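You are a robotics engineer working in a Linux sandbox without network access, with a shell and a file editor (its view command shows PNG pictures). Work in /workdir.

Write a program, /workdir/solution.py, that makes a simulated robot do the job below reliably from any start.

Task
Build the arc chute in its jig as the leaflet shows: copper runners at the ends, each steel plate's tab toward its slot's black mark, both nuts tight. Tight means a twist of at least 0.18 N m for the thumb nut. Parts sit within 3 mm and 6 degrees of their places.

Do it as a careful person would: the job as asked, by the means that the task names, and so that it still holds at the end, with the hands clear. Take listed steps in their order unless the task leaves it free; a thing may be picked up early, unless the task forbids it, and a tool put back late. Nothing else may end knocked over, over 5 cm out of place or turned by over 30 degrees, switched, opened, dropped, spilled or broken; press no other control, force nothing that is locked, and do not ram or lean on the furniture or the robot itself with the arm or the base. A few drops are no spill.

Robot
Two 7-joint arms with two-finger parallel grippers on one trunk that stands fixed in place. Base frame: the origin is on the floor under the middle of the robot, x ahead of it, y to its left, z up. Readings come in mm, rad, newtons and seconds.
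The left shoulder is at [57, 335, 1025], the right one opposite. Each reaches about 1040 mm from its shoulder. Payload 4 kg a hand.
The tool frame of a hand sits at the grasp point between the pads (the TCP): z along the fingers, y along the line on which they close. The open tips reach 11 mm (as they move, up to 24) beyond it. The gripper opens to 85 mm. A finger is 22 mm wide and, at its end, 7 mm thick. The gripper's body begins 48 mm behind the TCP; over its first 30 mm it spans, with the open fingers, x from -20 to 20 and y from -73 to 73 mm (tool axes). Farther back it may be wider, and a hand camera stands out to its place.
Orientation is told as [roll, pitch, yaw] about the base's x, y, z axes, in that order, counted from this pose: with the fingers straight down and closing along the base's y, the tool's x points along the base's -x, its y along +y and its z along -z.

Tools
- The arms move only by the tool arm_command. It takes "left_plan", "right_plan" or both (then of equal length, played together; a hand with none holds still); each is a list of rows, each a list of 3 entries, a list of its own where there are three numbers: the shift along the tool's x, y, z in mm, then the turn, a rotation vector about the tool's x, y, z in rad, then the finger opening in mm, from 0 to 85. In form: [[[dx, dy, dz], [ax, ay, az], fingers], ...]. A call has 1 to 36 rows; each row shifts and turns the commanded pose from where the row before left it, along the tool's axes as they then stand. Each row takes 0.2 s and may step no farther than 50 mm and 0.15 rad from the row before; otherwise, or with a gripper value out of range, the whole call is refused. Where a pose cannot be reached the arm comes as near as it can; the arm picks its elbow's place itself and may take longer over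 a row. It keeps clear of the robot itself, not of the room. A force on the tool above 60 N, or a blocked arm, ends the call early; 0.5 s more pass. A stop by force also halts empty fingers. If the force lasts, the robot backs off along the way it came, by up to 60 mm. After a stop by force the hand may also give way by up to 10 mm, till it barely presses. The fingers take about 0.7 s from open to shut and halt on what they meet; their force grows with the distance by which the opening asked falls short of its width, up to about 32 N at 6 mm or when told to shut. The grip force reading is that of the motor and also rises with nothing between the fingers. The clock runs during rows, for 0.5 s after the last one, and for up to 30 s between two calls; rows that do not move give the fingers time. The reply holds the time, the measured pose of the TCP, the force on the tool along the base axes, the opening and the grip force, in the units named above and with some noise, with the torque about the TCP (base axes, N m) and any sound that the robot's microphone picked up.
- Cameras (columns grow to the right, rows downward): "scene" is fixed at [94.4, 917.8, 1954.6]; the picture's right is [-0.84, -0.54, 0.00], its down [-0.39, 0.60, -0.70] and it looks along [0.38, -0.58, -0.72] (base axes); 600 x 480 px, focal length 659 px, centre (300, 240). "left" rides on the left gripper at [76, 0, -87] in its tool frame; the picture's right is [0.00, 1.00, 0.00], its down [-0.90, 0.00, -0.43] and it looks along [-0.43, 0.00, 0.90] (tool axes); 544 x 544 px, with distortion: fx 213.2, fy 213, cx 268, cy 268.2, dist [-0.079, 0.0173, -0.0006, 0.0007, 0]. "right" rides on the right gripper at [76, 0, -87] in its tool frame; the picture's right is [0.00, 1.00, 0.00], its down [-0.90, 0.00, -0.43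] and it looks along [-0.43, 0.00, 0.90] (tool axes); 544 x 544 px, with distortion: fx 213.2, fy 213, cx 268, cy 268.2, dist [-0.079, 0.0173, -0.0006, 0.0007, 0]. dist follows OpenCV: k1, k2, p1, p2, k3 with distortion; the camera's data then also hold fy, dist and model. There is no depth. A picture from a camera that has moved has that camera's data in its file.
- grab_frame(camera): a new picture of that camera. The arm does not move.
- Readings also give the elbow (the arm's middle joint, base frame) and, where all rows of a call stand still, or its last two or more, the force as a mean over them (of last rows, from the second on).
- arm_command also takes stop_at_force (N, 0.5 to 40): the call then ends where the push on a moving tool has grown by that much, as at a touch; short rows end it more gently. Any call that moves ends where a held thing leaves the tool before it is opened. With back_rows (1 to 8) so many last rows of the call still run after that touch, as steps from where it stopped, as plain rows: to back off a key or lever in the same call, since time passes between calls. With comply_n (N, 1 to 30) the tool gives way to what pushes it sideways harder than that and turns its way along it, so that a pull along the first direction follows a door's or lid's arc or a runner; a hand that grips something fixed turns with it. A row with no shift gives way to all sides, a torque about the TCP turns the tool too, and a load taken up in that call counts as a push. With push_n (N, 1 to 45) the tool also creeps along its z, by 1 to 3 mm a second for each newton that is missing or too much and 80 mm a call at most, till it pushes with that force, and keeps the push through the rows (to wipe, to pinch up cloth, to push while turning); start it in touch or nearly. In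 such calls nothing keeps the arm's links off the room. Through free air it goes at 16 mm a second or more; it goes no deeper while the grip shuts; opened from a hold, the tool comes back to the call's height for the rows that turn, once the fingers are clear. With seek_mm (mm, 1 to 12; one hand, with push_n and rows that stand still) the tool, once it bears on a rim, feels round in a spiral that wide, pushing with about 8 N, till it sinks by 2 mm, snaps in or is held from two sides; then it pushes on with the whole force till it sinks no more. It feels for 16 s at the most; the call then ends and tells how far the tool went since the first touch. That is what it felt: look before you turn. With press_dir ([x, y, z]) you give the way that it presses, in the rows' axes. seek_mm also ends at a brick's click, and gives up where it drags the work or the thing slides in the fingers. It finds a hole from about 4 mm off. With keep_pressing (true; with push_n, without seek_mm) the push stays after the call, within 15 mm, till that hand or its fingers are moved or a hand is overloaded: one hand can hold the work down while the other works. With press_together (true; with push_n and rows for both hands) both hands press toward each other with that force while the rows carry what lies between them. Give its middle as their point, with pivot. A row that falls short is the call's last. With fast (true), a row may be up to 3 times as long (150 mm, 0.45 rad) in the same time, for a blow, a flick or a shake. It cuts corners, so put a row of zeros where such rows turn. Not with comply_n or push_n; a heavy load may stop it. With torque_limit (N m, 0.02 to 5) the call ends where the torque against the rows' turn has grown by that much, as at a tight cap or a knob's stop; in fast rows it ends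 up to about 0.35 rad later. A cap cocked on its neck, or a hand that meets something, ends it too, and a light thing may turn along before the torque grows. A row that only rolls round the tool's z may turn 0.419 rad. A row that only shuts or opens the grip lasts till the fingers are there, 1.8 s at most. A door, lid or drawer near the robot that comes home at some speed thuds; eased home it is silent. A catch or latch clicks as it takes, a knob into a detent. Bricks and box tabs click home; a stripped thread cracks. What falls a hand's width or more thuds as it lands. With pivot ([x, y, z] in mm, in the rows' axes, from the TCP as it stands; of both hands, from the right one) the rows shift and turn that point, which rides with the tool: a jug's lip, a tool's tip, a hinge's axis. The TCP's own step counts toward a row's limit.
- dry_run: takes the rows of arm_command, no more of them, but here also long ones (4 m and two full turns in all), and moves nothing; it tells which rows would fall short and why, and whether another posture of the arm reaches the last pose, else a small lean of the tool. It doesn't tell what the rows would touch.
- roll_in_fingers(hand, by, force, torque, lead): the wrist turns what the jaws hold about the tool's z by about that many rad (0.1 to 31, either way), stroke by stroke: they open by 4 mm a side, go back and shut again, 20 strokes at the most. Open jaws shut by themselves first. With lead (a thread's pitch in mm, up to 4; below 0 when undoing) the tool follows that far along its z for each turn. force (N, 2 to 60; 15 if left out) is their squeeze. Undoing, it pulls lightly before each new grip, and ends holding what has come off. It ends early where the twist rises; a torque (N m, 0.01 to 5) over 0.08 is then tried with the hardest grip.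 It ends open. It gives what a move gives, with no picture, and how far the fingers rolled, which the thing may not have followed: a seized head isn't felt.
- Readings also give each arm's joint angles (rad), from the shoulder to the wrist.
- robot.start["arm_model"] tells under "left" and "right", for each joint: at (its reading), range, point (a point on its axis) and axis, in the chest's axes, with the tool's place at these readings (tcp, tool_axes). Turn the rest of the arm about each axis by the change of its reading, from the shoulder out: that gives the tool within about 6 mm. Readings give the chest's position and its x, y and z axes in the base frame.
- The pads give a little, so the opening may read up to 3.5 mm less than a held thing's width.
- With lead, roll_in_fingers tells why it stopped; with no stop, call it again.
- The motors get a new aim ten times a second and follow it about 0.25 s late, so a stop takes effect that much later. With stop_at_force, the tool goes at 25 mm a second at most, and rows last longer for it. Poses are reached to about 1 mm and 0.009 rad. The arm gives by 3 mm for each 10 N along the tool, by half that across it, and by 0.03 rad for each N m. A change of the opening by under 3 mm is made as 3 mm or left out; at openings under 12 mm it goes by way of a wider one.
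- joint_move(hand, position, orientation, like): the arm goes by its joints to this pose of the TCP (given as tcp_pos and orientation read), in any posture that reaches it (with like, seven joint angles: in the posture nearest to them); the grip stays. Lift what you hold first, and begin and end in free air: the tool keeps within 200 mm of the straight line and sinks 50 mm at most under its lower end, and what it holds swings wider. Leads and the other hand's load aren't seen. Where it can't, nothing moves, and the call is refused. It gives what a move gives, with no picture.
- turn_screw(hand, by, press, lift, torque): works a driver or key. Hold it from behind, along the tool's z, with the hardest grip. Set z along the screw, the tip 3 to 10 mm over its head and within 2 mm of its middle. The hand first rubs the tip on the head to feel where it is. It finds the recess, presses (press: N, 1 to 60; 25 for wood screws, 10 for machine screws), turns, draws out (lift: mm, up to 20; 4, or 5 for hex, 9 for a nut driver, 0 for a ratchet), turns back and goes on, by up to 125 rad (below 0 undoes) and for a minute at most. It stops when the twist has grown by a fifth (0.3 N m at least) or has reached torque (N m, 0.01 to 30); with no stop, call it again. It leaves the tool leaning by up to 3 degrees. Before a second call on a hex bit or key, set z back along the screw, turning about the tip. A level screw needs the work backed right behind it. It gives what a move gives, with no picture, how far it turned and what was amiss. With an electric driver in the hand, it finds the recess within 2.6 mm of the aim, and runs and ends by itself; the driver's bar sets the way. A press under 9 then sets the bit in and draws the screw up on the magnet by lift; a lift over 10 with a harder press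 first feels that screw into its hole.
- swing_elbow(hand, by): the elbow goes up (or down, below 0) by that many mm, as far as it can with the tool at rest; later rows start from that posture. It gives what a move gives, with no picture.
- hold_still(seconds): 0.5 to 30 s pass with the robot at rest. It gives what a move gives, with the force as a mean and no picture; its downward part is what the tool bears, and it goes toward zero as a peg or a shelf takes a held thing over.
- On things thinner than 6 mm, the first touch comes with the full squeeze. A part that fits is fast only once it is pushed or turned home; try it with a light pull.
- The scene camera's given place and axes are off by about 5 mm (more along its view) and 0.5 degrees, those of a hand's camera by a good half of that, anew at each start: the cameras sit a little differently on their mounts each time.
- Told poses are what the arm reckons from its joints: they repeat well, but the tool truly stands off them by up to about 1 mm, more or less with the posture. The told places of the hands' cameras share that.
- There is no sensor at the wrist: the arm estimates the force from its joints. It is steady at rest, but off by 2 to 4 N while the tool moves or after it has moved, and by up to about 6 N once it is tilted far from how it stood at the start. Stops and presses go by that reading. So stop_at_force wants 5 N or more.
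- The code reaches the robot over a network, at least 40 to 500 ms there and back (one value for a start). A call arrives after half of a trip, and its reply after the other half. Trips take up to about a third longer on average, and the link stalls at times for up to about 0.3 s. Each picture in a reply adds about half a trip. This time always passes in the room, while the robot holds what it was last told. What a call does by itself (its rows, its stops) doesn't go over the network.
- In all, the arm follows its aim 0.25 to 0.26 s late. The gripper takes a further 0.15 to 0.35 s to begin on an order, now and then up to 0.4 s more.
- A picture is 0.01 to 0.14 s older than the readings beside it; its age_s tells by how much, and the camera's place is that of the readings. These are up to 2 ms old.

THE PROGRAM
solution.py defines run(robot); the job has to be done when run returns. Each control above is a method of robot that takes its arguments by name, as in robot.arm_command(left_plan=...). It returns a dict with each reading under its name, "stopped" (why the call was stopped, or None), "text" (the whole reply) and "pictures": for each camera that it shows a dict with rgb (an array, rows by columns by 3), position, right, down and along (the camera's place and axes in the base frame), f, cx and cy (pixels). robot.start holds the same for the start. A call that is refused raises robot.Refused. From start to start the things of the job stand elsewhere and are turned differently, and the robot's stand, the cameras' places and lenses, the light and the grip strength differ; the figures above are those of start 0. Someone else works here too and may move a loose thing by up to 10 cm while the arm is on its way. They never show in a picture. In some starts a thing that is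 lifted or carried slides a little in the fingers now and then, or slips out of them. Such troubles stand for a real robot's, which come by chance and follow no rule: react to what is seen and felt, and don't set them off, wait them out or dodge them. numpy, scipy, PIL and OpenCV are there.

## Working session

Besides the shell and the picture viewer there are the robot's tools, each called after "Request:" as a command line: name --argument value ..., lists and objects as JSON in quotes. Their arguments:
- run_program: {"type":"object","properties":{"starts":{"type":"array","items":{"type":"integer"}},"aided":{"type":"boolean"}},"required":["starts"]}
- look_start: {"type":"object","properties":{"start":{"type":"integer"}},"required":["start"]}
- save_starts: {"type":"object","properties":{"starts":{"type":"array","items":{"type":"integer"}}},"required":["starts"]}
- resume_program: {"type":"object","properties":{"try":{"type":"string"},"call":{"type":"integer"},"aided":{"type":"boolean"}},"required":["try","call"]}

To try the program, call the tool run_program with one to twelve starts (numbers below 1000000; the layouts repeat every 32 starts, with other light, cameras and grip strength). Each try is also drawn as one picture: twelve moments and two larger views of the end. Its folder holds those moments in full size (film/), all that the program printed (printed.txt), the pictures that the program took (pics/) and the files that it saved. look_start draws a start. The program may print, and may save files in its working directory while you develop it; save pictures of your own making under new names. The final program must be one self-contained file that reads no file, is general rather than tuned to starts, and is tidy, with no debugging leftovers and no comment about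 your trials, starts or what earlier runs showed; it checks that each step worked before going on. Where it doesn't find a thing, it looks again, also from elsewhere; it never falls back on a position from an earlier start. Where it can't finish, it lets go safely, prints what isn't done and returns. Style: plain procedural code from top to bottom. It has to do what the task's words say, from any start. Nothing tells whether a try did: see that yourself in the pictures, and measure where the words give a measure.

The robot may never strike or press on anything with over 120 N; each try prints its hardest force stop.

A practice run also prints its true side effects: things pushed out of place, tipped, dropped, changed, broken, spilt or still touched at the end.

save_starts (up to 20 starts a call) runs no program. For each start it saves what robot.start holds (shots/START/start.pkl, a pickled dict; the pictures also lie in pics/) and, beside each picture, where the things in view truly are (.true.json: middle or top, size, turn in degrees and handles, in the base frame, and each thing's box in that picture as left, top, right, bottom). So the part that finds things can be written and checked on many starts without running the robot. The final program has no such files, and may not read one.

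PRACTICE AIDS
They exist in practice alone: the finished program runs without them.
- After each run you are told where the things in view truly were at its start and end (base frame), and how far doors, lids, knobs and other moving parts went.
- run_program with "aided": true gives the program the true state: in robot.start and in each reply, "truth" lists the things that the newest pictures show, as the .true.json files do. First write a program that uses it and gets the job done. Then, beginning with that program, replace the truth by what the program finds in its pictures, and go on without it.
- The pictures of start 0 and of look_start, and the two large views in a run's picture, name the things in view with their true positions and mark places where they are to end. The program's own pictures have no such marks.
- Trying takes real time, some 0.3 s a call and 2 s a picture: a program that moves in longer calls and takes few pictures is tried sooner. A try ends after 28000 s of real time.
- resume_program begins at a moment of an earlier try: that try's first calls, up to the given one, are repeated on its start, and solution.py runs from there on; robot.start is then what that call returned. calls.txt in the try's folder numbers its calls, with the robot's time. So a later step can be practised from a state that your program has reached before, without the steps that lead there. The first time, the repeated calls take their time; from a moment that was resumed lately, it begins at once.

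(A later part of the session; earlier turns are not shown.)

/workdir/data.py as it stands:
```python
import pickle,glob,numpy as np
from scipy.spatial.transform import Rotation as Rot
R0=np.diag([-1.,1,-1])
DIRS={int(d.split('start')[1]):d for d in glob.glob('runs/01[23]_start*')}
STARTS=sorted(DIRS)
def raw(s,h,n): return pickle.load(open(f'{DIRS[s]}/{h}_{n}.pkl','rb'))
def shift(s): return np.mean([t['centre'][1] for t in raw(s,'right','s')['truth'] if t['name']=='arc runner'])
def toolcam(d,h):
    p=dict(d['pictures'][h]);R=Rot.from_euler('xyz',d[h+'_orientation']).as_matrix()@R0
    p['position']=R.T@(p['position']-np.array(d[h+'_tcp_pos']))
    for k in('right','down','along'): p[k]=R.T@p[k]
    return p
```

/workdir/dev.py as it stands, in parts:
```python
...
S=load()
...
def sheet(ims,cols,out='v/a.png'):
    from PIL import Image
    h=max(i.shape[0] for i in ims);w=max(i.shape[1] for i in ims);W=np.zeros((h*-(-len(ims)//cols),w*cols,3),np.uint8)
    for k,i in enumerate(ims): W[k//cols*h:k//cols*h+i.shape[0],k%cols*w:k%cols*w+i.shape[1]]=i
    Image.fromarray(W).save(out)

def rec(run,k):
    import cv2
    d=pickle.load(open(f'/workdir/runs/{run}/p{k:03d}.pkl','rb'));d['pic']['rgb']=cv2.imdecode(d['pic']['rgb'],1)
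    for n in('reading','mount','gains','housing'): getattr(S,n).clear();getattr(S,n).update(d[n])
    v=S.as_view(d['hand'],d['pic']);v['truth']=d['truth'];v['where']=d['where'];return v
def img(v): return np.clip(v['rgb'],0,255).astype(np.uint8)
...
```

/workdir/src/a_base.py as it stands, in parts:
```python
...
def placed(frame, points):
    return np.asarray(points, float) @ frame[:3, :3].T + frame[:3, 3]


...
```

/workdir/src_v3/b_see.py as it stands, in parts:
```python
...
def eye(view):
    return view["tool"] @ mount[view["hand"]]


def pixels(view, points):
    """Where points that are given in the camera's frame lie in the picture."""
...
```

Request:
run_program --starts '[100,101,102,103,104,105]' --aided true

```text
start 100: the program ran to its end; ended at 2292 s after 859 calls; force stops 0; side effects: none; picture: runs/032_start100/film.png
truly, at the start (base frame, mm): arc runner middle [750.0, 345.0, 784.0], turned -90.0 degrees; splitter plate middle [750.0, 323.0, 784.0], turned -90.0 degrees; splitter plate middle [750.0, 301.0, 784.0], turned -90.0 degrees; splitter plate middle [750.0, 281.0, 784.0], turned -90.0 degrees; splitter plate middle [750.0, 259.0, 784.0], turned -90.0 degrees; splitter plate middle [750.0, 237.0, 784.0], turned -90.0 degrees; splitter plate middle [750.0, 215.0, 784.0], turned -90.0 degrees; splitter plate middle [750.0, -213.0, 784.0], turned -90.0 degrees; splitter plate middle [750.0, -235.0, 784.0], turned -90.0 degrees; splitter plate middle [750.0, -257.0, 784.0], turned -90.0 degrees; splitter plate middle [750.0, -281.0, 784.0], turned -90.0 degrees; splitter plate middle [750.0, -301.0, 784.0], turned -90.0 degrees; splitter plate middle [750.0, -325.0, 784.0], turned -90.0 degrees; arc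 runner middle [750.0, -345.0, 784.0], turned -90.0 degrees; chute hood middle [571.0, 265.0, 759.0], turned -119.0 degrees; flame filter middle [604.0, -262.0, 744.0], turned -13.0 degrees
truly, at the end (base frame, mm): chute hood middle [725.0, -1.0, 812.0], turned 90.0 degrees; flame filter middle [724.0, 0.0, 836.0], turned 90.0 degrees; vent grille middle [725.0, 0.0, 846.0], turned -90.0 degrees; thumb nut middle [725.0, 83.0, 860.0], turned 89.0 degrees; thumb nut middle [725.0, -83.0, 860.0], turned 89.0 degrees
The arc chute is built and both nuts are tight.

start 101: the program ran to its end; ended at 1042 s after 387 calls; force stops 0; side effects: none; picture: runs/032_start101/film.png
truly, at the start (base frame, mm): arc runner middle [750.0, 345.0, 784.0], turned -90.0 degrees; splitter plate middle [750.0, 323.0, 784.0], turned -90.0 degrees; splitter plate middle [750.0, 301.0, 784.0], turned -90.0 degrees; splitter plate middle [750.0, 281.0, 784.0], turned -90.0 degrees; splitter plate middle [750.0, 259.0, 784.0], turned -90.0 degrees; splitter plate middle [750.0, 237.0, 784.0], turned -90.0 degrees; splitter plate middle [750.0, 215.0, 784.0], turned -90.0 degrees; splitter plate middle [750.0, -213.0, 784.0], turned -90.0 degrees; splitter plate middle [750.0, -235.0, 784.0], turned -90.0 degrees; splitter plate middle [750.0, -257.0, 784.0], turned -90.0 degrees; splitter plate middle [750.0, -281.0, 784.0], turned -90.0 degrees; splitter plate middle [750.0, -301.0, 784.0], turned -90.0 degrees; splitter plate middle [750.0, -325.0, 784.0], turned -90.0 degrees; arc runner middle [750.0, -345.0, 784.0], turned -90.0 degrees; chute hood middle [593.0, 238.0, 759.0], turned 32.0 degrees; flame filter middle [551.0, -320.0, 744.0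], turned -77.0 degrees
truly, at the end (base frame, mm): chute hood middle [725.0, -1.0, 812.0], turned -90.0 degrees; flame filter middle [725.0, 1.0, 836.0], turned 90.0 degrees; vent grille middle [653.0, -3.0, 746.0], turned 90.0 degrees; thumb nut middle [673.0, 351.0, 748.0], turned 84.0 degrees; thumb nut middle [721.0, -439.0, 748.0], turned 21.0 degrees
Stopped because the grille could not be found or picked up. Not done: grille, nuts.

start 102: the program ran to its end; ended at 2409 s after 970 calls; force stops 0; side effects: none; picture: runs/032_start102/film.png
truly, at the start (base frame, mm): arc runner middle [750.0, 295.0, 784.0], turned -90.0 degrees; splitter plate middle [750.0, 273.0, 784.0], turned -90.0 degrees; splitter plate middle [750.0, 251.0, 784.0], turned -90.0 degrees; splitter plate middle [750.0, 231.0, 784.0], turned -90.0 degrees; splitter plate middle [750.0, 209.0, 784.0], turned -90.0 degrees; splitter plate middle [750.0, 187.0, 784.0], turned -90.0 degrees; splitter plate middle [750.0, 165.0, 784.0], turned -90.0 degrees; splitter plate middle [750.0, -263.0, 784.0], turned -90.0 degrees; splitter plate middle [750.0, -285.0, 784.0], turned -90.0 degrees; splitter plate middle [750.0, -307.0, 784.0], turned -90.0 degrees; splitter plate middle [750.0, -331.0, 784.0], turned -90.0 degrees; splitter plate middle [750.0, -351.0, 784.0], turned -90.0 degrees; splitter plate middle [750.0, -375.0, 784.0], turned -90.0 degrees; arc runner middle [750.0, -395.0, 784.0], turned -90.0 degrees; chute hood middle [553.0, 195.0, 759.0], turned 114.0 degrees; flame filter middle [643.0, -352.0, 744.0], turned 97.0 degrees
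truly, at the end (base frame, mm): chute hood middle [726.0, -51.0, 812.0], turned 90.0 degrees; flame filter middle [725.0, -50.0, 836.0], turned -90.0 degrees; vent grille middle [725.0, -51.0, 846.0], turned 90.0 degrees; thumb nut middle [725.0, 33.0, 860.0], turned 120.0 degrees; thumb nut middle [725.0, -133.0, 860.0], turned -110.0 degrees
The arc chute is built and both nuts are tight.

start 103: the program ran to its end; ended at 1209 s after 510 calls; force stops 0; side effects: none; picture: runs/032_start103/film.png
truly, at the start (base frame, mm): arc runner middle [750.0, 345.0, 784.0], turned -90.0 degrees; splitter plate middle [750.0, 323.0, 784.0], turned -90.0 degrees; splitter plate middle [750.0, 301.0, 784.0], turned -90.0 degrees; splitter plate middle [750.0, 281.0, 784.0], turned -90.0 degrees; splitter plate middle [750.0, 259.0, 784.0], turned -90.0 degrees; splitter plate middle [750.0, 237.0, 784.0], turned -90.0 degrees; splitter plate middle [750.0, 215.0, 784.0], turned -90.0 degrees; splitter plate middle [750.0, -213.0, 784.0], turned -90.0 degrees; splitter plate middle [750.0, -235.0, 784.0], turned -90.0 degrees; splitter plate middle [750.0, -257.0, 784.0], turned -90.0 degrees; splitter plate middle [750.0, -281.0, 784.0], turned -90.0 degrees; splitter plate middle [750.0, -301.0, 784.0], turned -90.0 degrees; splitter plate middle [750.0, -325.0, 784.0], turned -90.0 degrees; arc runner middle [750.0, -345.0, 784.0], turned -90.0 degrees; chute hood middle [608.0, 276.0, 759.0], turned 49.0 degrees; flame filter middle [604.0, -320.0, 744.0], turned 131.0 degrees
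truly, at the end (base frame, mm): chute hood middle [726.0, 0.0, 812.0], turned -90.0 degrees; flame filter middle [726.0, -1.0, 836.0], turned -90.0 degrees; vent grille middle [743.0, 2.0, 846.0], turned -77.0 degrees; thumb nut middle [690.0, 414.0, 748.0], turned 34.0 degrees; thumb nut middle [820.0, -344.0, 748.0], turned 107.0 degrees
Stopped because the grille could not be found or picked up. Not done: grille, nuts.

start 104: the program ran to its end; ended at 908 s after 363 calls; force stops 0; side effects: none; picture: runs/032_start104/film.png
truly, at the start (base frame, mm): arc runner middle [750.0, 345.0, 784.0], turned -90.0 degrees; splitter plate middle [750.0, 323.0, 784.0], turned -90.0 degrees; splitter plate middle [750.0, 301.0, 784.0], turned -90.0 degrees; splitter plate middle [750.0, 281.0, 784.0], turned -90.0 degrees; splitter plate middle [750.0, 259.0, 784.0], turned -90.0 degrees; splitter plate middle [750.0, 237.0, 784.0], turned -90.0 degrees; splitter plate middle [750.0, 215.0, 784.0], turned -90.0 degrees; splitter plate middle [750.0, -213.0, 784.0], turned -90.0 degrees; splitter plate middle [750.0, -235.0, 784.0], turned -90.0 degrees; splitter plate middle [750.0, -257.0, 784.0], turned -90.0 degrees; splitter plate middle [750.0, -281.0, 784.0], turned -90.0 degrees; splitter plate middle [750.0, -301.0, 784.0], turned -90.0 degrees; splitter plate middle [750.0, -325.0, 784.0], turned -90.0 degrees; arc runner middle [750.0, -345.0, 784.0], turned -90.0 degrees; chute hood middle [651.0, 320.0, 759.0], turned -72.0 degrees; flame filter middle [608.0, -429.0, 744.0], turned -52.0 degrees
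truly, at the end (base frame, mm): arc runner middle [750.0, 345.0, 784.0], turned -90.0 degrees; splitter plate middle [750.0, 323.0, 784.0], turned -90.0 degrees; splitter plate middle [750.0, 301.0, 784.0], turned -90.0 degrees; splitter plate middle [750.0, 281.0, 784.0], turned -90.0 degrees; splitter plate middle [750.0, 259.0, 784.0], turned -90.0 degrees; splitter plate middle [750.0, 237.0, 784.0], turned -90.0 degrees; splitter plate middle [750.0, 215.0, 784.0], turned -90.0 degrees; splitter plate middle [750.0, -213.0, 784.0], turned -90.0 degrees; splitter plate middle [750.0, -235.0, 784.0], turned -90.0 degrees; splitter plate middle [750.0, -257.0, 784.0], turned -90.0 degrees; splitter plate middle [750.0, -281.0, 784.0], turned -90.0 degrees; splitter plate middle [750.0, -301.0, 784.0], turned -90.0 degrees; splitter plate middle [750.0, -325.0, 784.0], turned -90.0 degrees; arc runner middle [716.0, -165.0, 741.0], turned 102.0 degrees; chute hood middle [651.0, 320.0, 759.0], turned -72.0 degrees; flame filter middle [608.0, -429.0, 744.0], turned -52.0 degrees
Stopped because a plate kept slipping from the fingers. Not done: runners and plates, hood, filter, grille, nuts.

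start 105: the program ran to its end; ended at 2399 s after 965 calls; force stops 0; side effects: none; picture: runs/032_start105/film.png
truly, at the start (base frame, mm): arc runner middle [750.0, 345.0, 784.0], turned -90.0 degrees; splitter plate middle [750.0, 323.0, 784.0], turned -90.0 degrees; splitter plate middle [750.0, 301.0, 784.0], turned -90.0 degrees; splitter plate middle [750.0, 281.0, 784.0], turned -90.0 degrees; splitter plate middle [750.0, 259.0, 784.0], turned -90.0 degrees; splitter plate middle [750.0, 237.0, 784.0], turned -90.0 degrees; splitter plate middle [750.0, 215.0, 784.0], turned -90.0 degrees; splitter plate middle [750.0, -213.0, 784.0], turned -90.0 degrees; splitter plate middle [750.0, -235.0, 784.0], turned -90.0 degrees; splitter plate middle [750.0, -257.0, 784.0], turned -90.0 degrees; splitter plate middle [750.0, -281.0, 784.0], turned -90.0 degrees; splitter plate middle [750.0, -301.0, 784.0], turned -90.0 degrees; splitter plate middle [750.0, -325.0, 784.0], turned -90.0 degrees; arc runner middle [750.0, -345.0, 784.0], turned -90.0 degrees; chute hood middle [602.0, 214.0, 759.0], turned -94.0 degrees; flame filter middle [551.0, -287.0, 744.0], turned 64.0 degrees
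truly, at the end (base frame, mm): chute hood middle [724.0, 0.0, 812.0], turned -90.0 degrees; flame filter middle [724.0, 0.0, 836.0], turned 90.0 degrees; vent grille middle [725.0, -1.0, 846.0], turned -90.0 degrees; thumb nut middle [725.0, 83.0, 860.0], turned -55.0 degrees; thumb nut middle [725.0, -83.0, 860.0], turned 22.0 degrees
The arc chute is built and both nuts are tight.
```

```bash
cd /workdir; python3 rep.py 032 s | grep -v "odd {'heard\|SABOTAGE" | cut -c1-135 | awk '{k=$2 $3; if (k==p && ($2=="refine"||$2=="plan")) next; p=k; print}' | head -150
```

```text
== 032_start100 859 t2292
   press -0.1 0.1 -0.1 -0.1 -0.2 -0.1 -0.2 0.1 -0.5 -0.1 -0.7 -0.3 -0.6 -0.1 0.1 0.1 -0.1 0.1 0.1 0.3 -5.0 0.1 -0.1 0.1 | strokes .....
   129 LOST <633 43 882 | -157 30 -179>
   152 found <628 19 741 | 155 0 -90> 1.79
   152 pickup 21.24 [left <633 29 758 | -114 0 -180> 51.00 0 [0 0 28] 44]
   195 LOST <640 156 881 | -93 30 179>
   215 found <682 180 741 | -89 0 -90> 1.84
   215 pickup 17.55 [left <671 179 756 | 0 0 180> 58 0 [0 0 28] 44]
   249 # stand [0.40 0.11 3.20]
   254 slid [4.07 -0.00 -0.25 -0.00 -0.18 -0.00] 0.88
   269 LOST <644 -186 881 | 0 -30 179>
   287 found <740 -214 767 | -9 88 -10> 1.20
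   287 pickup 58.55 [right <703 -215 795 | 1 -32 179> 16 1 [-17 0 10] 2]
   298 LOST <603 -416 884 | 1 0 -160>
   315 found <605 -419 741 | 103 0 90> 1.83
   315 pickup 16.66 [right <594 -422 756 | 13 0 180> 58 0 [0 0 28] 44]
   334 # stand [0.60 0.01 2.42]
   338 slid [4.15 0.00 -0.00 -0.00 0.02 0.00] 0.91
   466 LOST filter <613 -118 903 | 44 -34 180>
   480 # refine [-2.63 0.49 1.23] 0.39
   555 LOST nut <613 404 797 | 9 -35 -179>
   605 LOST nut <649 -439 796 | -10 -35 179>
   613 NOTE right <776 -434 740 | -163 0 0> True
   620 # refine [0.07 -0.00 -0.09] 0.50
   645 NOTE right <609 -190 740 | -161 0 0> False
== 032_start101 387 t1042
   press -0.1 -0.2 -0.5 -0.1 -0.1 -0.1 -0.1 -0.1 -0.3 -0.6 -0.2 -0.3 -0.1 -0.5 0.2 -0.1 -7.5 | strokes  | grips 1.1 -0.2, 1.1 -0.5, 0.5
   339 LOST grille <726 -8 903 | 89 -34 -179>
   347 plan grille <652 -2 740 | -90 0 0> inf None
   383 UNFINISHED the grille could not be found or picked up
== 032_start102 970 t2409
   press 0.7 -0.5 -0.3 0.5 -0.2 -0.2 -0.1 0.1 0.9 -0.3 -0.2 -0.1 1.1 0.9 0.2 0.5 -0.1 0.2 0.6 -4.3 0.9 0.1 0.7 | strokes ..............
   85 LOST <671 186 882 | -0 -30 179>
   106 found <796 187 764 | 157 82 157> 1.02
   106 pickup 53.90 [left <808 186 789 | -1 -16 -177> 16 1 [-13 0 53] 2]
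   118 LOST <676 482 859 | -0 -0 -160>
   138 found <653 467 741 | 106 0 90> 1.75
   138 pickup 17.21 [left <642 464 756 | 16 0 180> 58 0 [0 0 28] 44]
   273 LOST <644 -81 881 | -0 -29 180>
   293 found <657 -114 751 | -14 16 -84> 1.79
   293 pickup 55.91 [right <638 -119 766 | 163 0 175> 76 2 [-18 0 31] 62]
   305 LOST <578 -544 834 | 135 0 179>
   323 found <594 -549 741 | -45 0 -90> 1.81
   323 pickup 16.95 [right <586 -557 756 | 44 0 180> 58 0 [0 0 28] 44]
   359 LOST <643 -52 881 | -0 -30 180>
   379 found <659 -108 752 | -15 17 -83> 1.73
   379 pickup 55.52 [right <641 -112 765 | 163 -8 173> 76 2 [-18 0 31] 62]
   392 LOST <577 -543 829 | 134 0 179>
   409 found <594 -549 741 | -45 0 -90> 1.81
   409 pickup 16.96 [right <586 -557 756 | 44 0 180> 58 0 [0 0 28] 44]
   448 LOST <644 -52 882 | 0 -30 179>
   469 found <658 -95 753 | -37 -2 -88> 1.78
   469 pickup 37.72 [right <635 -125 773 | 53 -24 177> 58 0 [0 0 10] 44]
   569 LOST filter <641 -320 905 | -68 -34 -179>
   610 LOST grille <612 -40 793 | -76 -35 -179>
   699 LOST nut <631 -165 797 | 16 -35 179>
   712 NOTE right <609 -254 740 | -64 0 0> True
   717 # refine [0.01 -0.90 -0.04] 0.46
   721 # refine [0.08 -0.00 -0.61] 0.46
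   748 NOTE right <599 -210 740 | 176 0 0> False
== 032_start103 510 t1209
   press -0.1 -0.6 -0.3 -0.2 -0.3 -0.1 -0.6 0.1 -0.2 -0.8 0.1 -0.7 -0.6 -0.8 0.3 -0.3 -2.8 | strokes  | grips -0.4 0.4, 0.3 0.5, 0.2 0.
   128 slid [3.04 0.00 -0.84 -0.00 -0.17 -0.00] 0.88
   185 LOST <645 -187 882 | 0 -30 179>
   206 found <758 -214 766 | -69 88 -70> 1.17
   206 pickup inf None
   206 pickup 71.45 [right <729 -214 797 | 1 0 178> 9.00 1 [-17 0 10] 2]
   217 LOST <627 -532 858 | 0 0 -160>
   237 found <655 -539 741 | 90 0 90> 1.81
   237 pickup 17.43 [right <644 -539 756 | 0 0 180> 58 0 [0 0 28] 44]
   279 LOST <659 -0 881 | -0 -30 179>
   299 found <655 -32 753 | 35 7 91> 1.81
   299 pickup 32.97 [left <637 -3 771 | 127 15 -172> 58 0 [0 0 10] 44]
   459 LOST grille <725 8 904 | -90 -35 -179>
   506 UNFINISHED the grille could not be found or picked up
== 032_start104 363 t908
   press | strokes  | grips 
   32 LOST <638 -56 869 | -0 -30 179>
   53 found <724 -165 741 | -86 0 -90> 1.71
   53 pickup 50.89 [right <724 -165 748 | -86 0 180> 85 2 [0 0 39] 78]
   59 LOST <726 -165 756 | -87 0 179>
   77 found <724 -165 741 | -87 0 -90> 1.73
   77 pickup 50.90 [right <724 -165 748 | -87 0 -180> 85 2 [0 0 39] 78]
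   84 LOST <724 -165 766 | -87 0 179>
   102 found <724 -165 741 | -87 0 -90> 1.72
   102 pickup 50.90 [right <724 -165 748 | -87 0 -180> 85 2 [0 0 39] 78]
   108 LOST <726 -165 757 | -87 0 -179>
   126 found <724 -165 741 | -87 0 -90> 1.72
   126 pickup 50.89 [right <724 -165 748 | -87 0 180> 85 2 [0 0 39] 78]
   132 LOST <724 -165 755 | -87 0 179>
   152 found <723 -165 741 | -87 0 -90> 1.73
   152 pickup 50.89 [right <723 -165 748 | -87 0 -180> 85 2 [0 0 39] 78]
   158 LOST <726 -165 757 | -87 0 -179>
   178 found <722 -165 741 | -86 -0 -90> 1.72
   178 pickup 50.88 [right <722 -165 748 | -86 0 180> 85 2 [0 0 39] 78]
   184 LOST <724 -165 756 | -86 0 180>
   202 found <722 -165 741 | -86 -0 -90> 1.72
   202 pickup 50.88 [right <722 -165 748 | -86 0 -180> 85 2 [0 0 39] 78]
   208 LOST <725 -164 755 | -87 0 179>
   226 found <723 -165 741 | -86 0 -90> 1.72
   226 pickup 50.89 [right <723 -165 748 | -86 0 -180> 85 2 [0 0 39] 78]
   232 LOST <725 -165 758 | -86 0 -179>
   254 found <720 -165 741 | -86 0 -90> 1.72
   254 pickup 50.85 [right <720 -165 748 | -86 0 -180> 85 2 [0 0 39] 78]
   260 LOST <721 -165 756 | -86 0 180>
   278 found <720 -165 741 | -86 -0 -90> 1.73
   278 pickup 50.85 [right <720 -165 748 | -86 0 180> 85 2 [0 0 39] 78]
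   284 LOST <721 -164 758 | -85 -0 179>
   302 found <718 -165 741 | -85 -0 -90> 1.72
   302 pickup 50.84 [right <718 -165 748 | -85 0 180> 85 2 [0 0 39] 78]
   308 LOST <720 -165 757 | -85 0 180>
   327 found <717 -165 741 | -85 0 -90> 1.72
   327 pickup 50.83 [right <717 -165 748 | -85 0 180> 85 2 [0 0 39] 78]
   333 LOST <719 -165 757 | -85 0 179>
   353 found <717 -164 741 | -85 0 -90> 1.72
   353 pickup 50.82 [right <717 -164 748 | -85 0 -180> 85 2 [0 0 39] 78]
   359 LOST <717 -164 756 | -85 -0 179>
   361 UNFINISHED a plate kept slipping from the fingers
== 032_start105 965 t2399
   press 0.2 -0.3 0.5 -0.3 -0.7 -0.6 -0.8 0.5 0.3 0.6 0.1 -0.7 0.3 0.2 -9.0 0.0 -0.3 0.3 0.0 0.0 0.6 0.4 -0.3 0.3 | strokes ...........
   66 LOST <584 86 882 | -135 29 179>
   88 found <580 56 741 | 155 0 -90> 1.74
   88 pickup 57.97 [left <599 56 753 | -24 0 180> 69.00 2 [-18 0 31] 62]
   99 LOST <604 420 828 | -24 0 -179>
   116 found <583 421 741 | 156 0 -90> 1.78
   116 pickup 16.61 [left <587 431 756 | -113 0 -180> 58 0 [0 0 28] 44]
   244 LOST <548 143 882 | -105 30 179>
   267 found <530 129 762 | -70 89 20> 1.07
   267 pickup 47.84 [left <530 116 776 | 88 0 179> 16 1 [0 0 52] 2]
   279 LOST <585 411 843 | 88 -0 -160>
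   297 found <599 422 741 | 177 0 -90> 1.79
   297 pickup 16.74 [left <600 433 756 | -92 0 -180> 58 0 [0 0 28] 44]
   379 LOST <645 -281 882 | 0 -30 179>
   397 found <656 -279 762 | 93 -87 -93> 1.04
   397 pickup 48.54 [right <643 -278 776 | -0 0 177> 16 1 [0 0 52] 2]
   408 LOST <629 -443 842 | -0 0 -159>
   426 found <642 -457 741 | -90 0 90> 1.79
   426 pickup 17.31 [right <653 -457 756 | -0 0 180> 58 0 [0 0 28] 44]
   506 LOST hood <725 8 924 | -89 -34 -179>
   517 # refine [3.19 0.39 1.99] 0.42
   524 # refine [3.68 0.69 2.05] 0.39
   531 # refine [13.39 0.40 2.98] 0.46
   542 # refine [13.85 -0.54 1.67] 0.31
   546 # refine [10.07 -0.02 2.17] 0.19
   591 LOST filter <660 -9 904 | 90 -34 -179>
   599 # refine [-2.76 -7.18 -0.26] 0.45
   606 # refine [-3.10 -7.02 -0.28] 0.38
   613 # refine [-1.46 -0.31 0.72] 0.26
   621 # refine [-6.88 -2.24 -2.00] 0.40
   624 t1508 l stack>bring>bring>take>grasp <630 6 773 | -87 -35 180> w 60 STOP the force on the tool changed by as much as 
```

```bash
cd /workdir; sed -n '/^5[3-9] t/p;/^8[2-4] t/p;/^10[6-8] t/p' runs/032_start104/log.txt | sed 's/fit_plates>fit_plate>fit_plate>recover_plate>//; s/ Tz [^ ]* J[^ ]*//' | cut -c1-170; grep "^5[0-3] PIC" runs/032_start104/log.txt; grep "^34[0-7] PIC" runs/032_start101/log.txt;  grep "^4[56][0-9] PIC" runs/032_start103/log.txt; python3 - <<'E'
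import sys; sys.path.insert(0,'/workdir')
from dev import *
import cv2,re
def crop(v,P,r=45,sc=5):
    c=S.pixels(v,S.placed(np.linalg.inv(S.eye(v)),P)).astype(int); cx,cy=np.clip(c,r,544-r)
    im=img(v)[cy-r:cy+r,cx-r:cx+r]; return cv2.resize(im,None,fx=sc,fy=sc,interpolation=cv2.INTER_CUBIC)
def pics(run,a,b): return [int(m.group(2)) for m in re.finditer(r'^(\d+) PIC p(\d+)',open(f'runs/{run}/log.txt').read(),re.M) if a<=int(m.group(1))<=b]
ims=[crop(rec('032_start104',k),np.array((724,-165,741.)),55,3) for k in pics('032_start104',40,53)[-5:-3]+pics('032_start104',40,53)[-1:]]
ims+=[crop(rec('032_start101',k),np.array((690,0,760.)),82,2) for k in pics('032_start101',340,347)[:1]]
ims+=[crop(rec('032_start103',k),np.array((725,0,840.)),82,2) for k in pics('032_start103',460,470)[:2]]
sheet(ims,3)
E
```

```text
53 t129 r search_plate>travel>reach_for <508.2 -96.7 905.9 | -0.3 -40.2 179.9> w 85.3 F [-0.5, 0.1, 0.8]  
55 t141 l pick_up>park>travel>reach_for <469.9 449.9 1079.6 | 0.0 -25.2 180.0> w 85.3 F [0.6, -1.0, -0.3]  
56 t146 r pick_up>travel>reach_for <724.5 -164.9 794.3 | -86.8 -0.1 -179.9> w 85.3 F [0.5, 0.8, 0.9]  
57 t148 r pick_up <724.4 -165.0 756.4 | -86.8 -0.1 180.0> w 85.3 F [-1.1, 1.7, 0.2]  
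58 t150 r pick_up <724.9 -164.9 750.6 | -86.8 -0.1 180.0> w 85.3 F [-1.0, 0.6, 1.4]  STOP stopped in row 8 (right hand): the force on the tool changed by as much as was a
59 t153 r pick_up>seize>grip <726.0 -165.0 756.4 | -87.1 0.1 179.9> w 74.4 F [0.0, 0.6, 3.8]  STOP stopped in row 1 (right hand): the held thing left the tool; the comman
82 t211 r pick_up <725.2 -165.4 750.7 | -87.4 0.0 -180.0> w 85.3 F [-0.5, 0.6, 2.3]  STOP stopped in row 8 (right hand): the force on the tool changed by as much as was a
83 t212 r pick_up>seize>grip <725.9 -165.1 754.9 | -87.3 0.1 -179.9> w 75.1 F [-0.5, -1.6, 9.8]  
84 t213 r pick_up>reach_for <724.5 -165.4 766.0 | -87.4 0.1 179.8> w 74.9 F [-2.2, 0.0, -0.4]  STOP stopped in row 3 (right hand): the held thing left the tool; the comma
106 t269 r pick_up <724.7 -166.0 755.7 | -88.0 0.0 179.6> w 85.3 F [0.3, 1.2, -0.5]  
107 t272 r pick_up <725.4 -165.5 750.9 | -87.7 0.0 180.0> w 85.3 F [-0.3, 0.2, 2.0]  STOP stopped in row 8 (right hand): the force on the tool changed by as much as was a
108 t274 r pick_up>seize>grip <726.5 -165.2 757.8 | -87.6 0.2 -179.9> w 74.4 F [-0.2, 1.1, -0.8]  STOP stopped in row 1 (right hand): the held thing left the tool; the co
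50 PIC p015 right fit_plates>fit_plate>fit_plate>recover_plate>search_plate
52 PIC p016 right fit_plates>fit_plate>fit_plate>recover_plate>search_plate
452 PIC p060 left stack>bring>bring>take>grasp
456 PIC p061 left stack>bring>bring>take>grasp
469 PIC p062 left stack>bring>bring>take>survey
```

View /workdir/v/a.png

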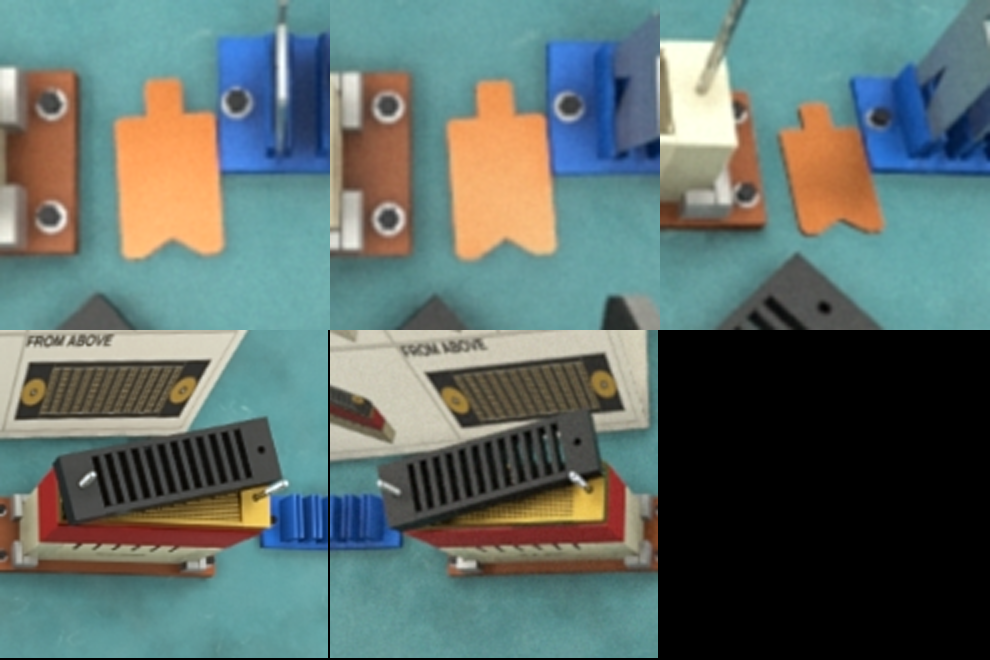

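```bash
cd /workdir; ls; ls src tests; wc -l src/*; cat build.sh mk.sh; cat src/a_base.py src/b_see.py
```

```text
build.sh
cam.py
cases.py
data.py
dev.py
ed.py
g.py
kin.py
lib0.py
lib1.py
loc.py
mk.sh
ortho.py
pics
pk.py
plans.py
rep.py
runs
sheet.py
shots
solution.py
src
src_v1
src_v2
src_v3
start0
state.py
t1.py
t2.py
t3.py
tests
truth.pkl
v
src:
a_base.py
b_see.py
c_find.py
d_move.py
e_plates.py
f_stack.py
g_lost.py
h_recover.py
y_run.py
z_dev.py

tests:
all.py
drops.py
edge.py
nut2.py
nutdata.py
pin.py
sab.py
short.py
top.py
tq.py
  102 src/a_base.py
  142 src/b_see.py
  175 src/c_find.py
  233 src/d_move.py
   90 src/e_plates.py
  314 src/f_stack.py
  109 src/g_lost.py
  206 src/h_recover.py
   78 src/y_run.py
   50 src/z_dev.py
 1499 total
#!/bin/bash
cd /workdir
if [ "$1" = final ]; then cat src/[a-y]_*.py | grep -v '#dev' > solution.py; else cat src/[a-z]_*.py > solution.py; fi
python3 -c "import solution"; wc -l solution.py
#!/bin/bash
# dev build with a test body that replaces run()
cd /workdir; cat src/[a-y]_*.py tests/$1.py src/z_dev.py > solution.py; python3 -c "import solution"
"""Builds the arc chute in its jig: runners, plates, hood, filter, grille and thumb nuts.

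Lengths are in mm and angles in degrees unless a name says otherwise. A pose is a 4 x 4 matrix.
"""
import functools
import itertools

import cv2
import numpy as np
from numpy.linalg import inv, norm
from scipy.ndimage import distance_transform_edt, map_coordinates
from scipy.optimize import least_squares
from scipy.spatial.transform import Rotation

SIDE = {"left": 1, "right": -1}
OTHER = {"left": "right", "right": "left"}

BENCH = 740.0
# Heights over the bench.
HOUSING_TOP, SLOT_FLOOR, STUD_TIP, RACK_FLOOR = 53.0, 12.0, 127.0, 5.0
# Places along the housing and along a rack, from their middles.
STUD = 83.0
SLOTS = np.arange(-65.0, 66, 10)
RACK_SLOTS = np.arange(-66.0, 67, 22)
# Extents in a thing's own frame, whose origin is the middle of its underside.
SIZE = {"hood": (192, 56, 39), "filter": (192, 52, 8), "grille": (192, 56, 12), "nut": (27, 27, 16),
        "nut on rim": (16, 27, 27), "stack": (56, 192, 112), "jig": (84, 260, 53),
        "rack": (59, 184, 83), "leaflet": (193, 420, 265)}
LOOSE = ("hood", "filter", "grille", "nut", "leaflet")
CARRY = BENCH + STUD_TIP + 14  # nothing that travels comes lower than this
REACH = 718.0                  # from the shoulder to the wrist

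POSTURE = [0.1, 0.4, 0, 1.4, 0, 0.9, 0]  # joint angles with the elbow up and room to turn either way
LOOKOUTS = ((510, 270), (620, 420), (640, 180), (470, 420))  # from where the left hand looks over the bench

reading = {}   # the robot's latest readings
aim = {}       # hand: its commanded pose
opening = {}   # hand: its commanded opening
holding = {}   # hand: whether it has shut on a part
mount = {}     # hand: its camera's pose in the tool frame
gains = {}     # hand: its camera's white balance
housing = {}   # hand: the housing's pose as that arm reckons it
things = {}    # kind: the poses of the things of that kind that lie on the bench
plates = []    # the plates that stand in a rack or in the housing, each as (pose, 1), a runner as (pose, 0)
surveyed = []  # the latest views over the whole bench


class Unfinished(Exception):
    """A step of the job could not be done."""


class Lost(Exception):
    """The hand that is named no longer holds its part."""


# ---------------------------------------------------------------- poses

def pose(x=0.0, y=0.0, z=0.0, yaw=0.0, pitch=0.0, roll=0.0):
    result = np.eye(4)
    result[:3, :3] = Rotation.from_euler("ZYX", [yaw, pitch, roll], degrees=True).as_matrix()
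    result[:3, 3] = x, y, z
    return result


def placed(frame, points):
    return np.asarray(points, float) @ frame[:3, :3].T + frame[:3, 3]


def heading(frame):
    return np.degrees(np.arctan2(frame[1, 0], frame[0, 0]))


def wrapped(angle, period=360):
    return (angle + period / 2) % period - period / 2


def leaning(x, y, z, azimuth, lean):
    """A tool pose with the camera toward azimuth and the fingers leaning that way."""
    return pose(x, y, z, azimuth, -lean, 180)


def raised(frame, height):
    return pose(z=height) @ frame


def between(start, end, share):
    turn = Rotation.from_matrix(start[:3, :3].T @ end[:3, :3]).as_rotvec()
    result = start + share * (end - start)
    result[:3, :3] = start[:3, :3] @ Rotation.from_rotvec(share * turn).as_matrix()
    return result


def tool(hand):
    roll, pitch, yaw = np.degrees(reading[hand + "_orientation"])
    return pose(*reading[hand + "_tcp_pos"], yaw, pitch, roll) @ pose(pitch=180)


def tip_reach(width):
    """How far the finger tips stand beyond the TCP at this opening."""
    return 24 - 13 * (57.15 - np.sqrt(57.15 ** 2 - (width / 2 - 4.9) ** 2)) / 14.1


# ---------------------------------------------------------------- pictures

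def as_view(hand, picture):
    """A white-balanced picture together with the pose and the opening of its hand."""
    rgb = picture["rgb"].astype(np.float32)
    if hand not in mount:
        told = np.eye(4)
        told[:3] = np.column_stack([picture[key] for key in ("right", "down", "along", "position")])
        mount[hand] = inv(tool(hand)) @ told
        red, green, blue = np.moveaxis(rgb, 2, 0)
        bench = (red < 0.78 * green) & (abs(blue - green) < 0.2 * green) & (green > 50)
        gains[hand] = np.float32([95, 150, 150]) / np.median(rgb[bench], axis=0)
    return dict(picture, rgb=rgb * gains[hand], hand=hand, tool=tool(hand), width=reading[hand + "_width"])


def look(robot, hand):
    return as_view(hand, robot.grab_frame(camera=hand)["pictures"][hand])


def eye(view):
    return view["tool"] @ mount[view["hand"]]


def pixels(view, points):
    """Where points that are given in the camera's frame lie in the picture."""
    depth = np.maximum(points[..., 2], 1.0)
    x, y = np.clip(points[..., 0] / depth, -3, 3), np.clip(points[..., 1] / depth, -3, 3)
    k1, k2, p1, p2, k3 = view["dist"]
    r = x * x + y * y
    bulge = 1 + r * (k1 + r * (k2 + r * k3))
    return np.stack([view["cx"] + view["f"] * (x * bulge + 2 * p1 * x * y + p2 * (r + 2 * x * x)),
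                     view["cy"] + view["fy"] * (y * bulge + 2 * p2 * x * y + p1 * (r + 2 * y * y))], axis=-1)


def sampled(image, at):
    flat = at.reshape(-1, 2)[:, ::-1].T
    layers = [map_coordinates(image[..., k], flat, order=1, mode="nearest") for k in range(image.shape[2])]
    return np.stack(layers, axis=-1).reshape(*at.shape[:-1], -1)


def colour_at(view, points):
    return sampled(view["rgb"], pixels(view, placed(inv(eye(view)), points)))


def in_sight(view, points):
    """Which points (camera frame) lie in the picture and are not hidden by the hand's own gripper."""
    at = pixels(view, points)
    framed = np.all((at > 3) & (at < np.array(view["rgb"].shape[1::-1]) - 4), axis=-1)
    camera = mount[view["hand"]]
    ray = points @ camera[:3, :3].T
    share = (11 - camera[0, 3]) / np.minimum(ray[..., 0], -1e-6)
    aside = abs(camera[1, 3] + share * ray[..., 1])
    ahead = camera[2, 3] + share * ray[..., 2] - tip_reach(view["width"])
    half = view["width"] / 2
    finger = (aside > 0.72 * half - 1) & (ahead < np.where(aside < half + 15, 3, -36))
    return framed & ~((share < 1.001) & (finger | (ahead < -70)))


def kinds(rgb):
    """Sorts colours into those of the things on the bench."""
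    green = rgb[..., 1] + 1
    warm, cool = rgb[..., 0] / green, rgb[..., 2] / green
    grey = (warm > 0.82) & (warm < 1.22) & (cool > 0.76) & (cool < 1.2)
    brass = (warm > 0.85) & (warm < 1.55) & (cool < 0.7)
    return {"bench": (warm > 0.4) & (warm < 0.78) & (cool > 0.84) & (cool < 1.16) & (green > 45),
            "hood": (warm > 1.85) & (cool > 0.72), "filter": brass, "nut": brass, "grille": grey & (green < 100),
            "rack": (cool > 1.3) & (warm < 0.85), "leaflet": grey & (green > 135),
            "jig": (warm > 0.9) & (warm < 2.1) & (cool < 0.95)}


# ---------------------------------------------------------------- fitting outlines

def outline(lines, tint=None, step=3.0):
    """Points along the edges of a model, with their directions.

    With a tint, the side to the left of each line, as the camera sees it, has more of that colour.
    """
    points, directions = [], []
    for line in lines:
        for start, end in zip(np.asarray(line, float), np.asarray(line, float)[1:]):
            count = max(1, round(norm(end - start) / step))
            points += [start + (end - start) * (k + 0.5) / count for k in range(count)]
            directions += [(end - start) / norm(end - start)] * count
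    return np.array(points), np.array(directions), tint


def ring(x, y, z, radius, sense=1):
    return [(x + radius * np.cos(a), y + radius * np.sin(a), z) for a in np.linspace(0, 2 * np.pi * sense, 17)]


def rectangle(half_x, half_y, z):
    return [(half_x * i, half_y * j, z) for i, j in ((1, -1), (1, 1), (-1, 1), (-1, -1), (1, -1))]


def edge_steps(view, frame, edges, offsets):
    """How sharply the colour steps across each edge point, at these offsets in pixels."""
    points, directions, tint = edges
    at = pixels(view, placed(frame, points))
    along = pixels(view, placed(frame, points + directions)) - at
    across = along[:, ::-1] * [1, -1] / norm(along, axis=1, keepdims=True)
    probes = at[:, None] + offsets[:, None] * across[:, None]
    step = sampled(view["rgb"], probes + across[:, None]) - sampled(view["rgb"], probes - across[:, None])
    return at, across, norm(step, axis=2) if tint is None else step @ np.array(tint) / norm(tint)


def fit(sights, start, spread, reaches, masked=True):
    """Adjusts parameters until the model's edges lie on those of the pictures.

    sights(parameters) lists (view, the model's pose in that camera's frame, edges). The parameters
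    stay near start, by spread. Returns them with the share of the edges that were found.
    """
    start = values = np.array(start, float)
    share = 0.0
    for reach in reaches:
        offsets = np.arange(-reach, reach + 0.1, 0.25)
        hits, wanted = [], 0
        for view, frame, edges in sights(values):
            at, across, steps = edge_steps(view, frame, edges, offsets)
            best = np.argmax(steps * (1 - 0.4 * (offsets / reach) ** 2), axis=1)
            near = np.clip(best[:, None] + np.arange(-5, 6), 0, len(offsets) - 1)
            crest = np.take_along_axis(steps, near, axis=1)
            peak = crest.max(axis=1)
            crest = np.maximum(crest - 0.7 * peak[:, None], 0) + 1e-9
            found = at + across * ((crest * offsets[near]).sum(axis=1) / crest.sum(axis=1))[:, None]
            seen = in_sight(view, placed(frame, edges[0])) | (not masked)
            inside = (best > 0) & (best < len(offsets) - 1)
            hits.append((found, across, seen * inside * np.clip((peak - 6) / 25, 0, 1)))
            wanted += seen.sum()

        def misses(trial):
            return np.concatenate([((pixels(view, placed(frame, edges[0])) - found) * across).sum(axis=1)
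                                   for (view, frame, edges), (found, across, _) in zip(sights(trial), hits)])

        trust = np.concatenate([hit[2] for hit in hits])
        for tolerance in (reach, reach / 3, 0.5):
            weight = trust / (1 + (misses(values) / tolerance) ** 2)
            values = least_squares(lambda trial: np.r_[misses(trial) * weight, (trial - start) / spread],
                                   values, method="lm", max_nfev=3 * len(values) + 3).x
        share = np.sum((trust > 0.2) & (abs(misses(values)) < 1)) / max(wanted, 1)
    return values, share
```

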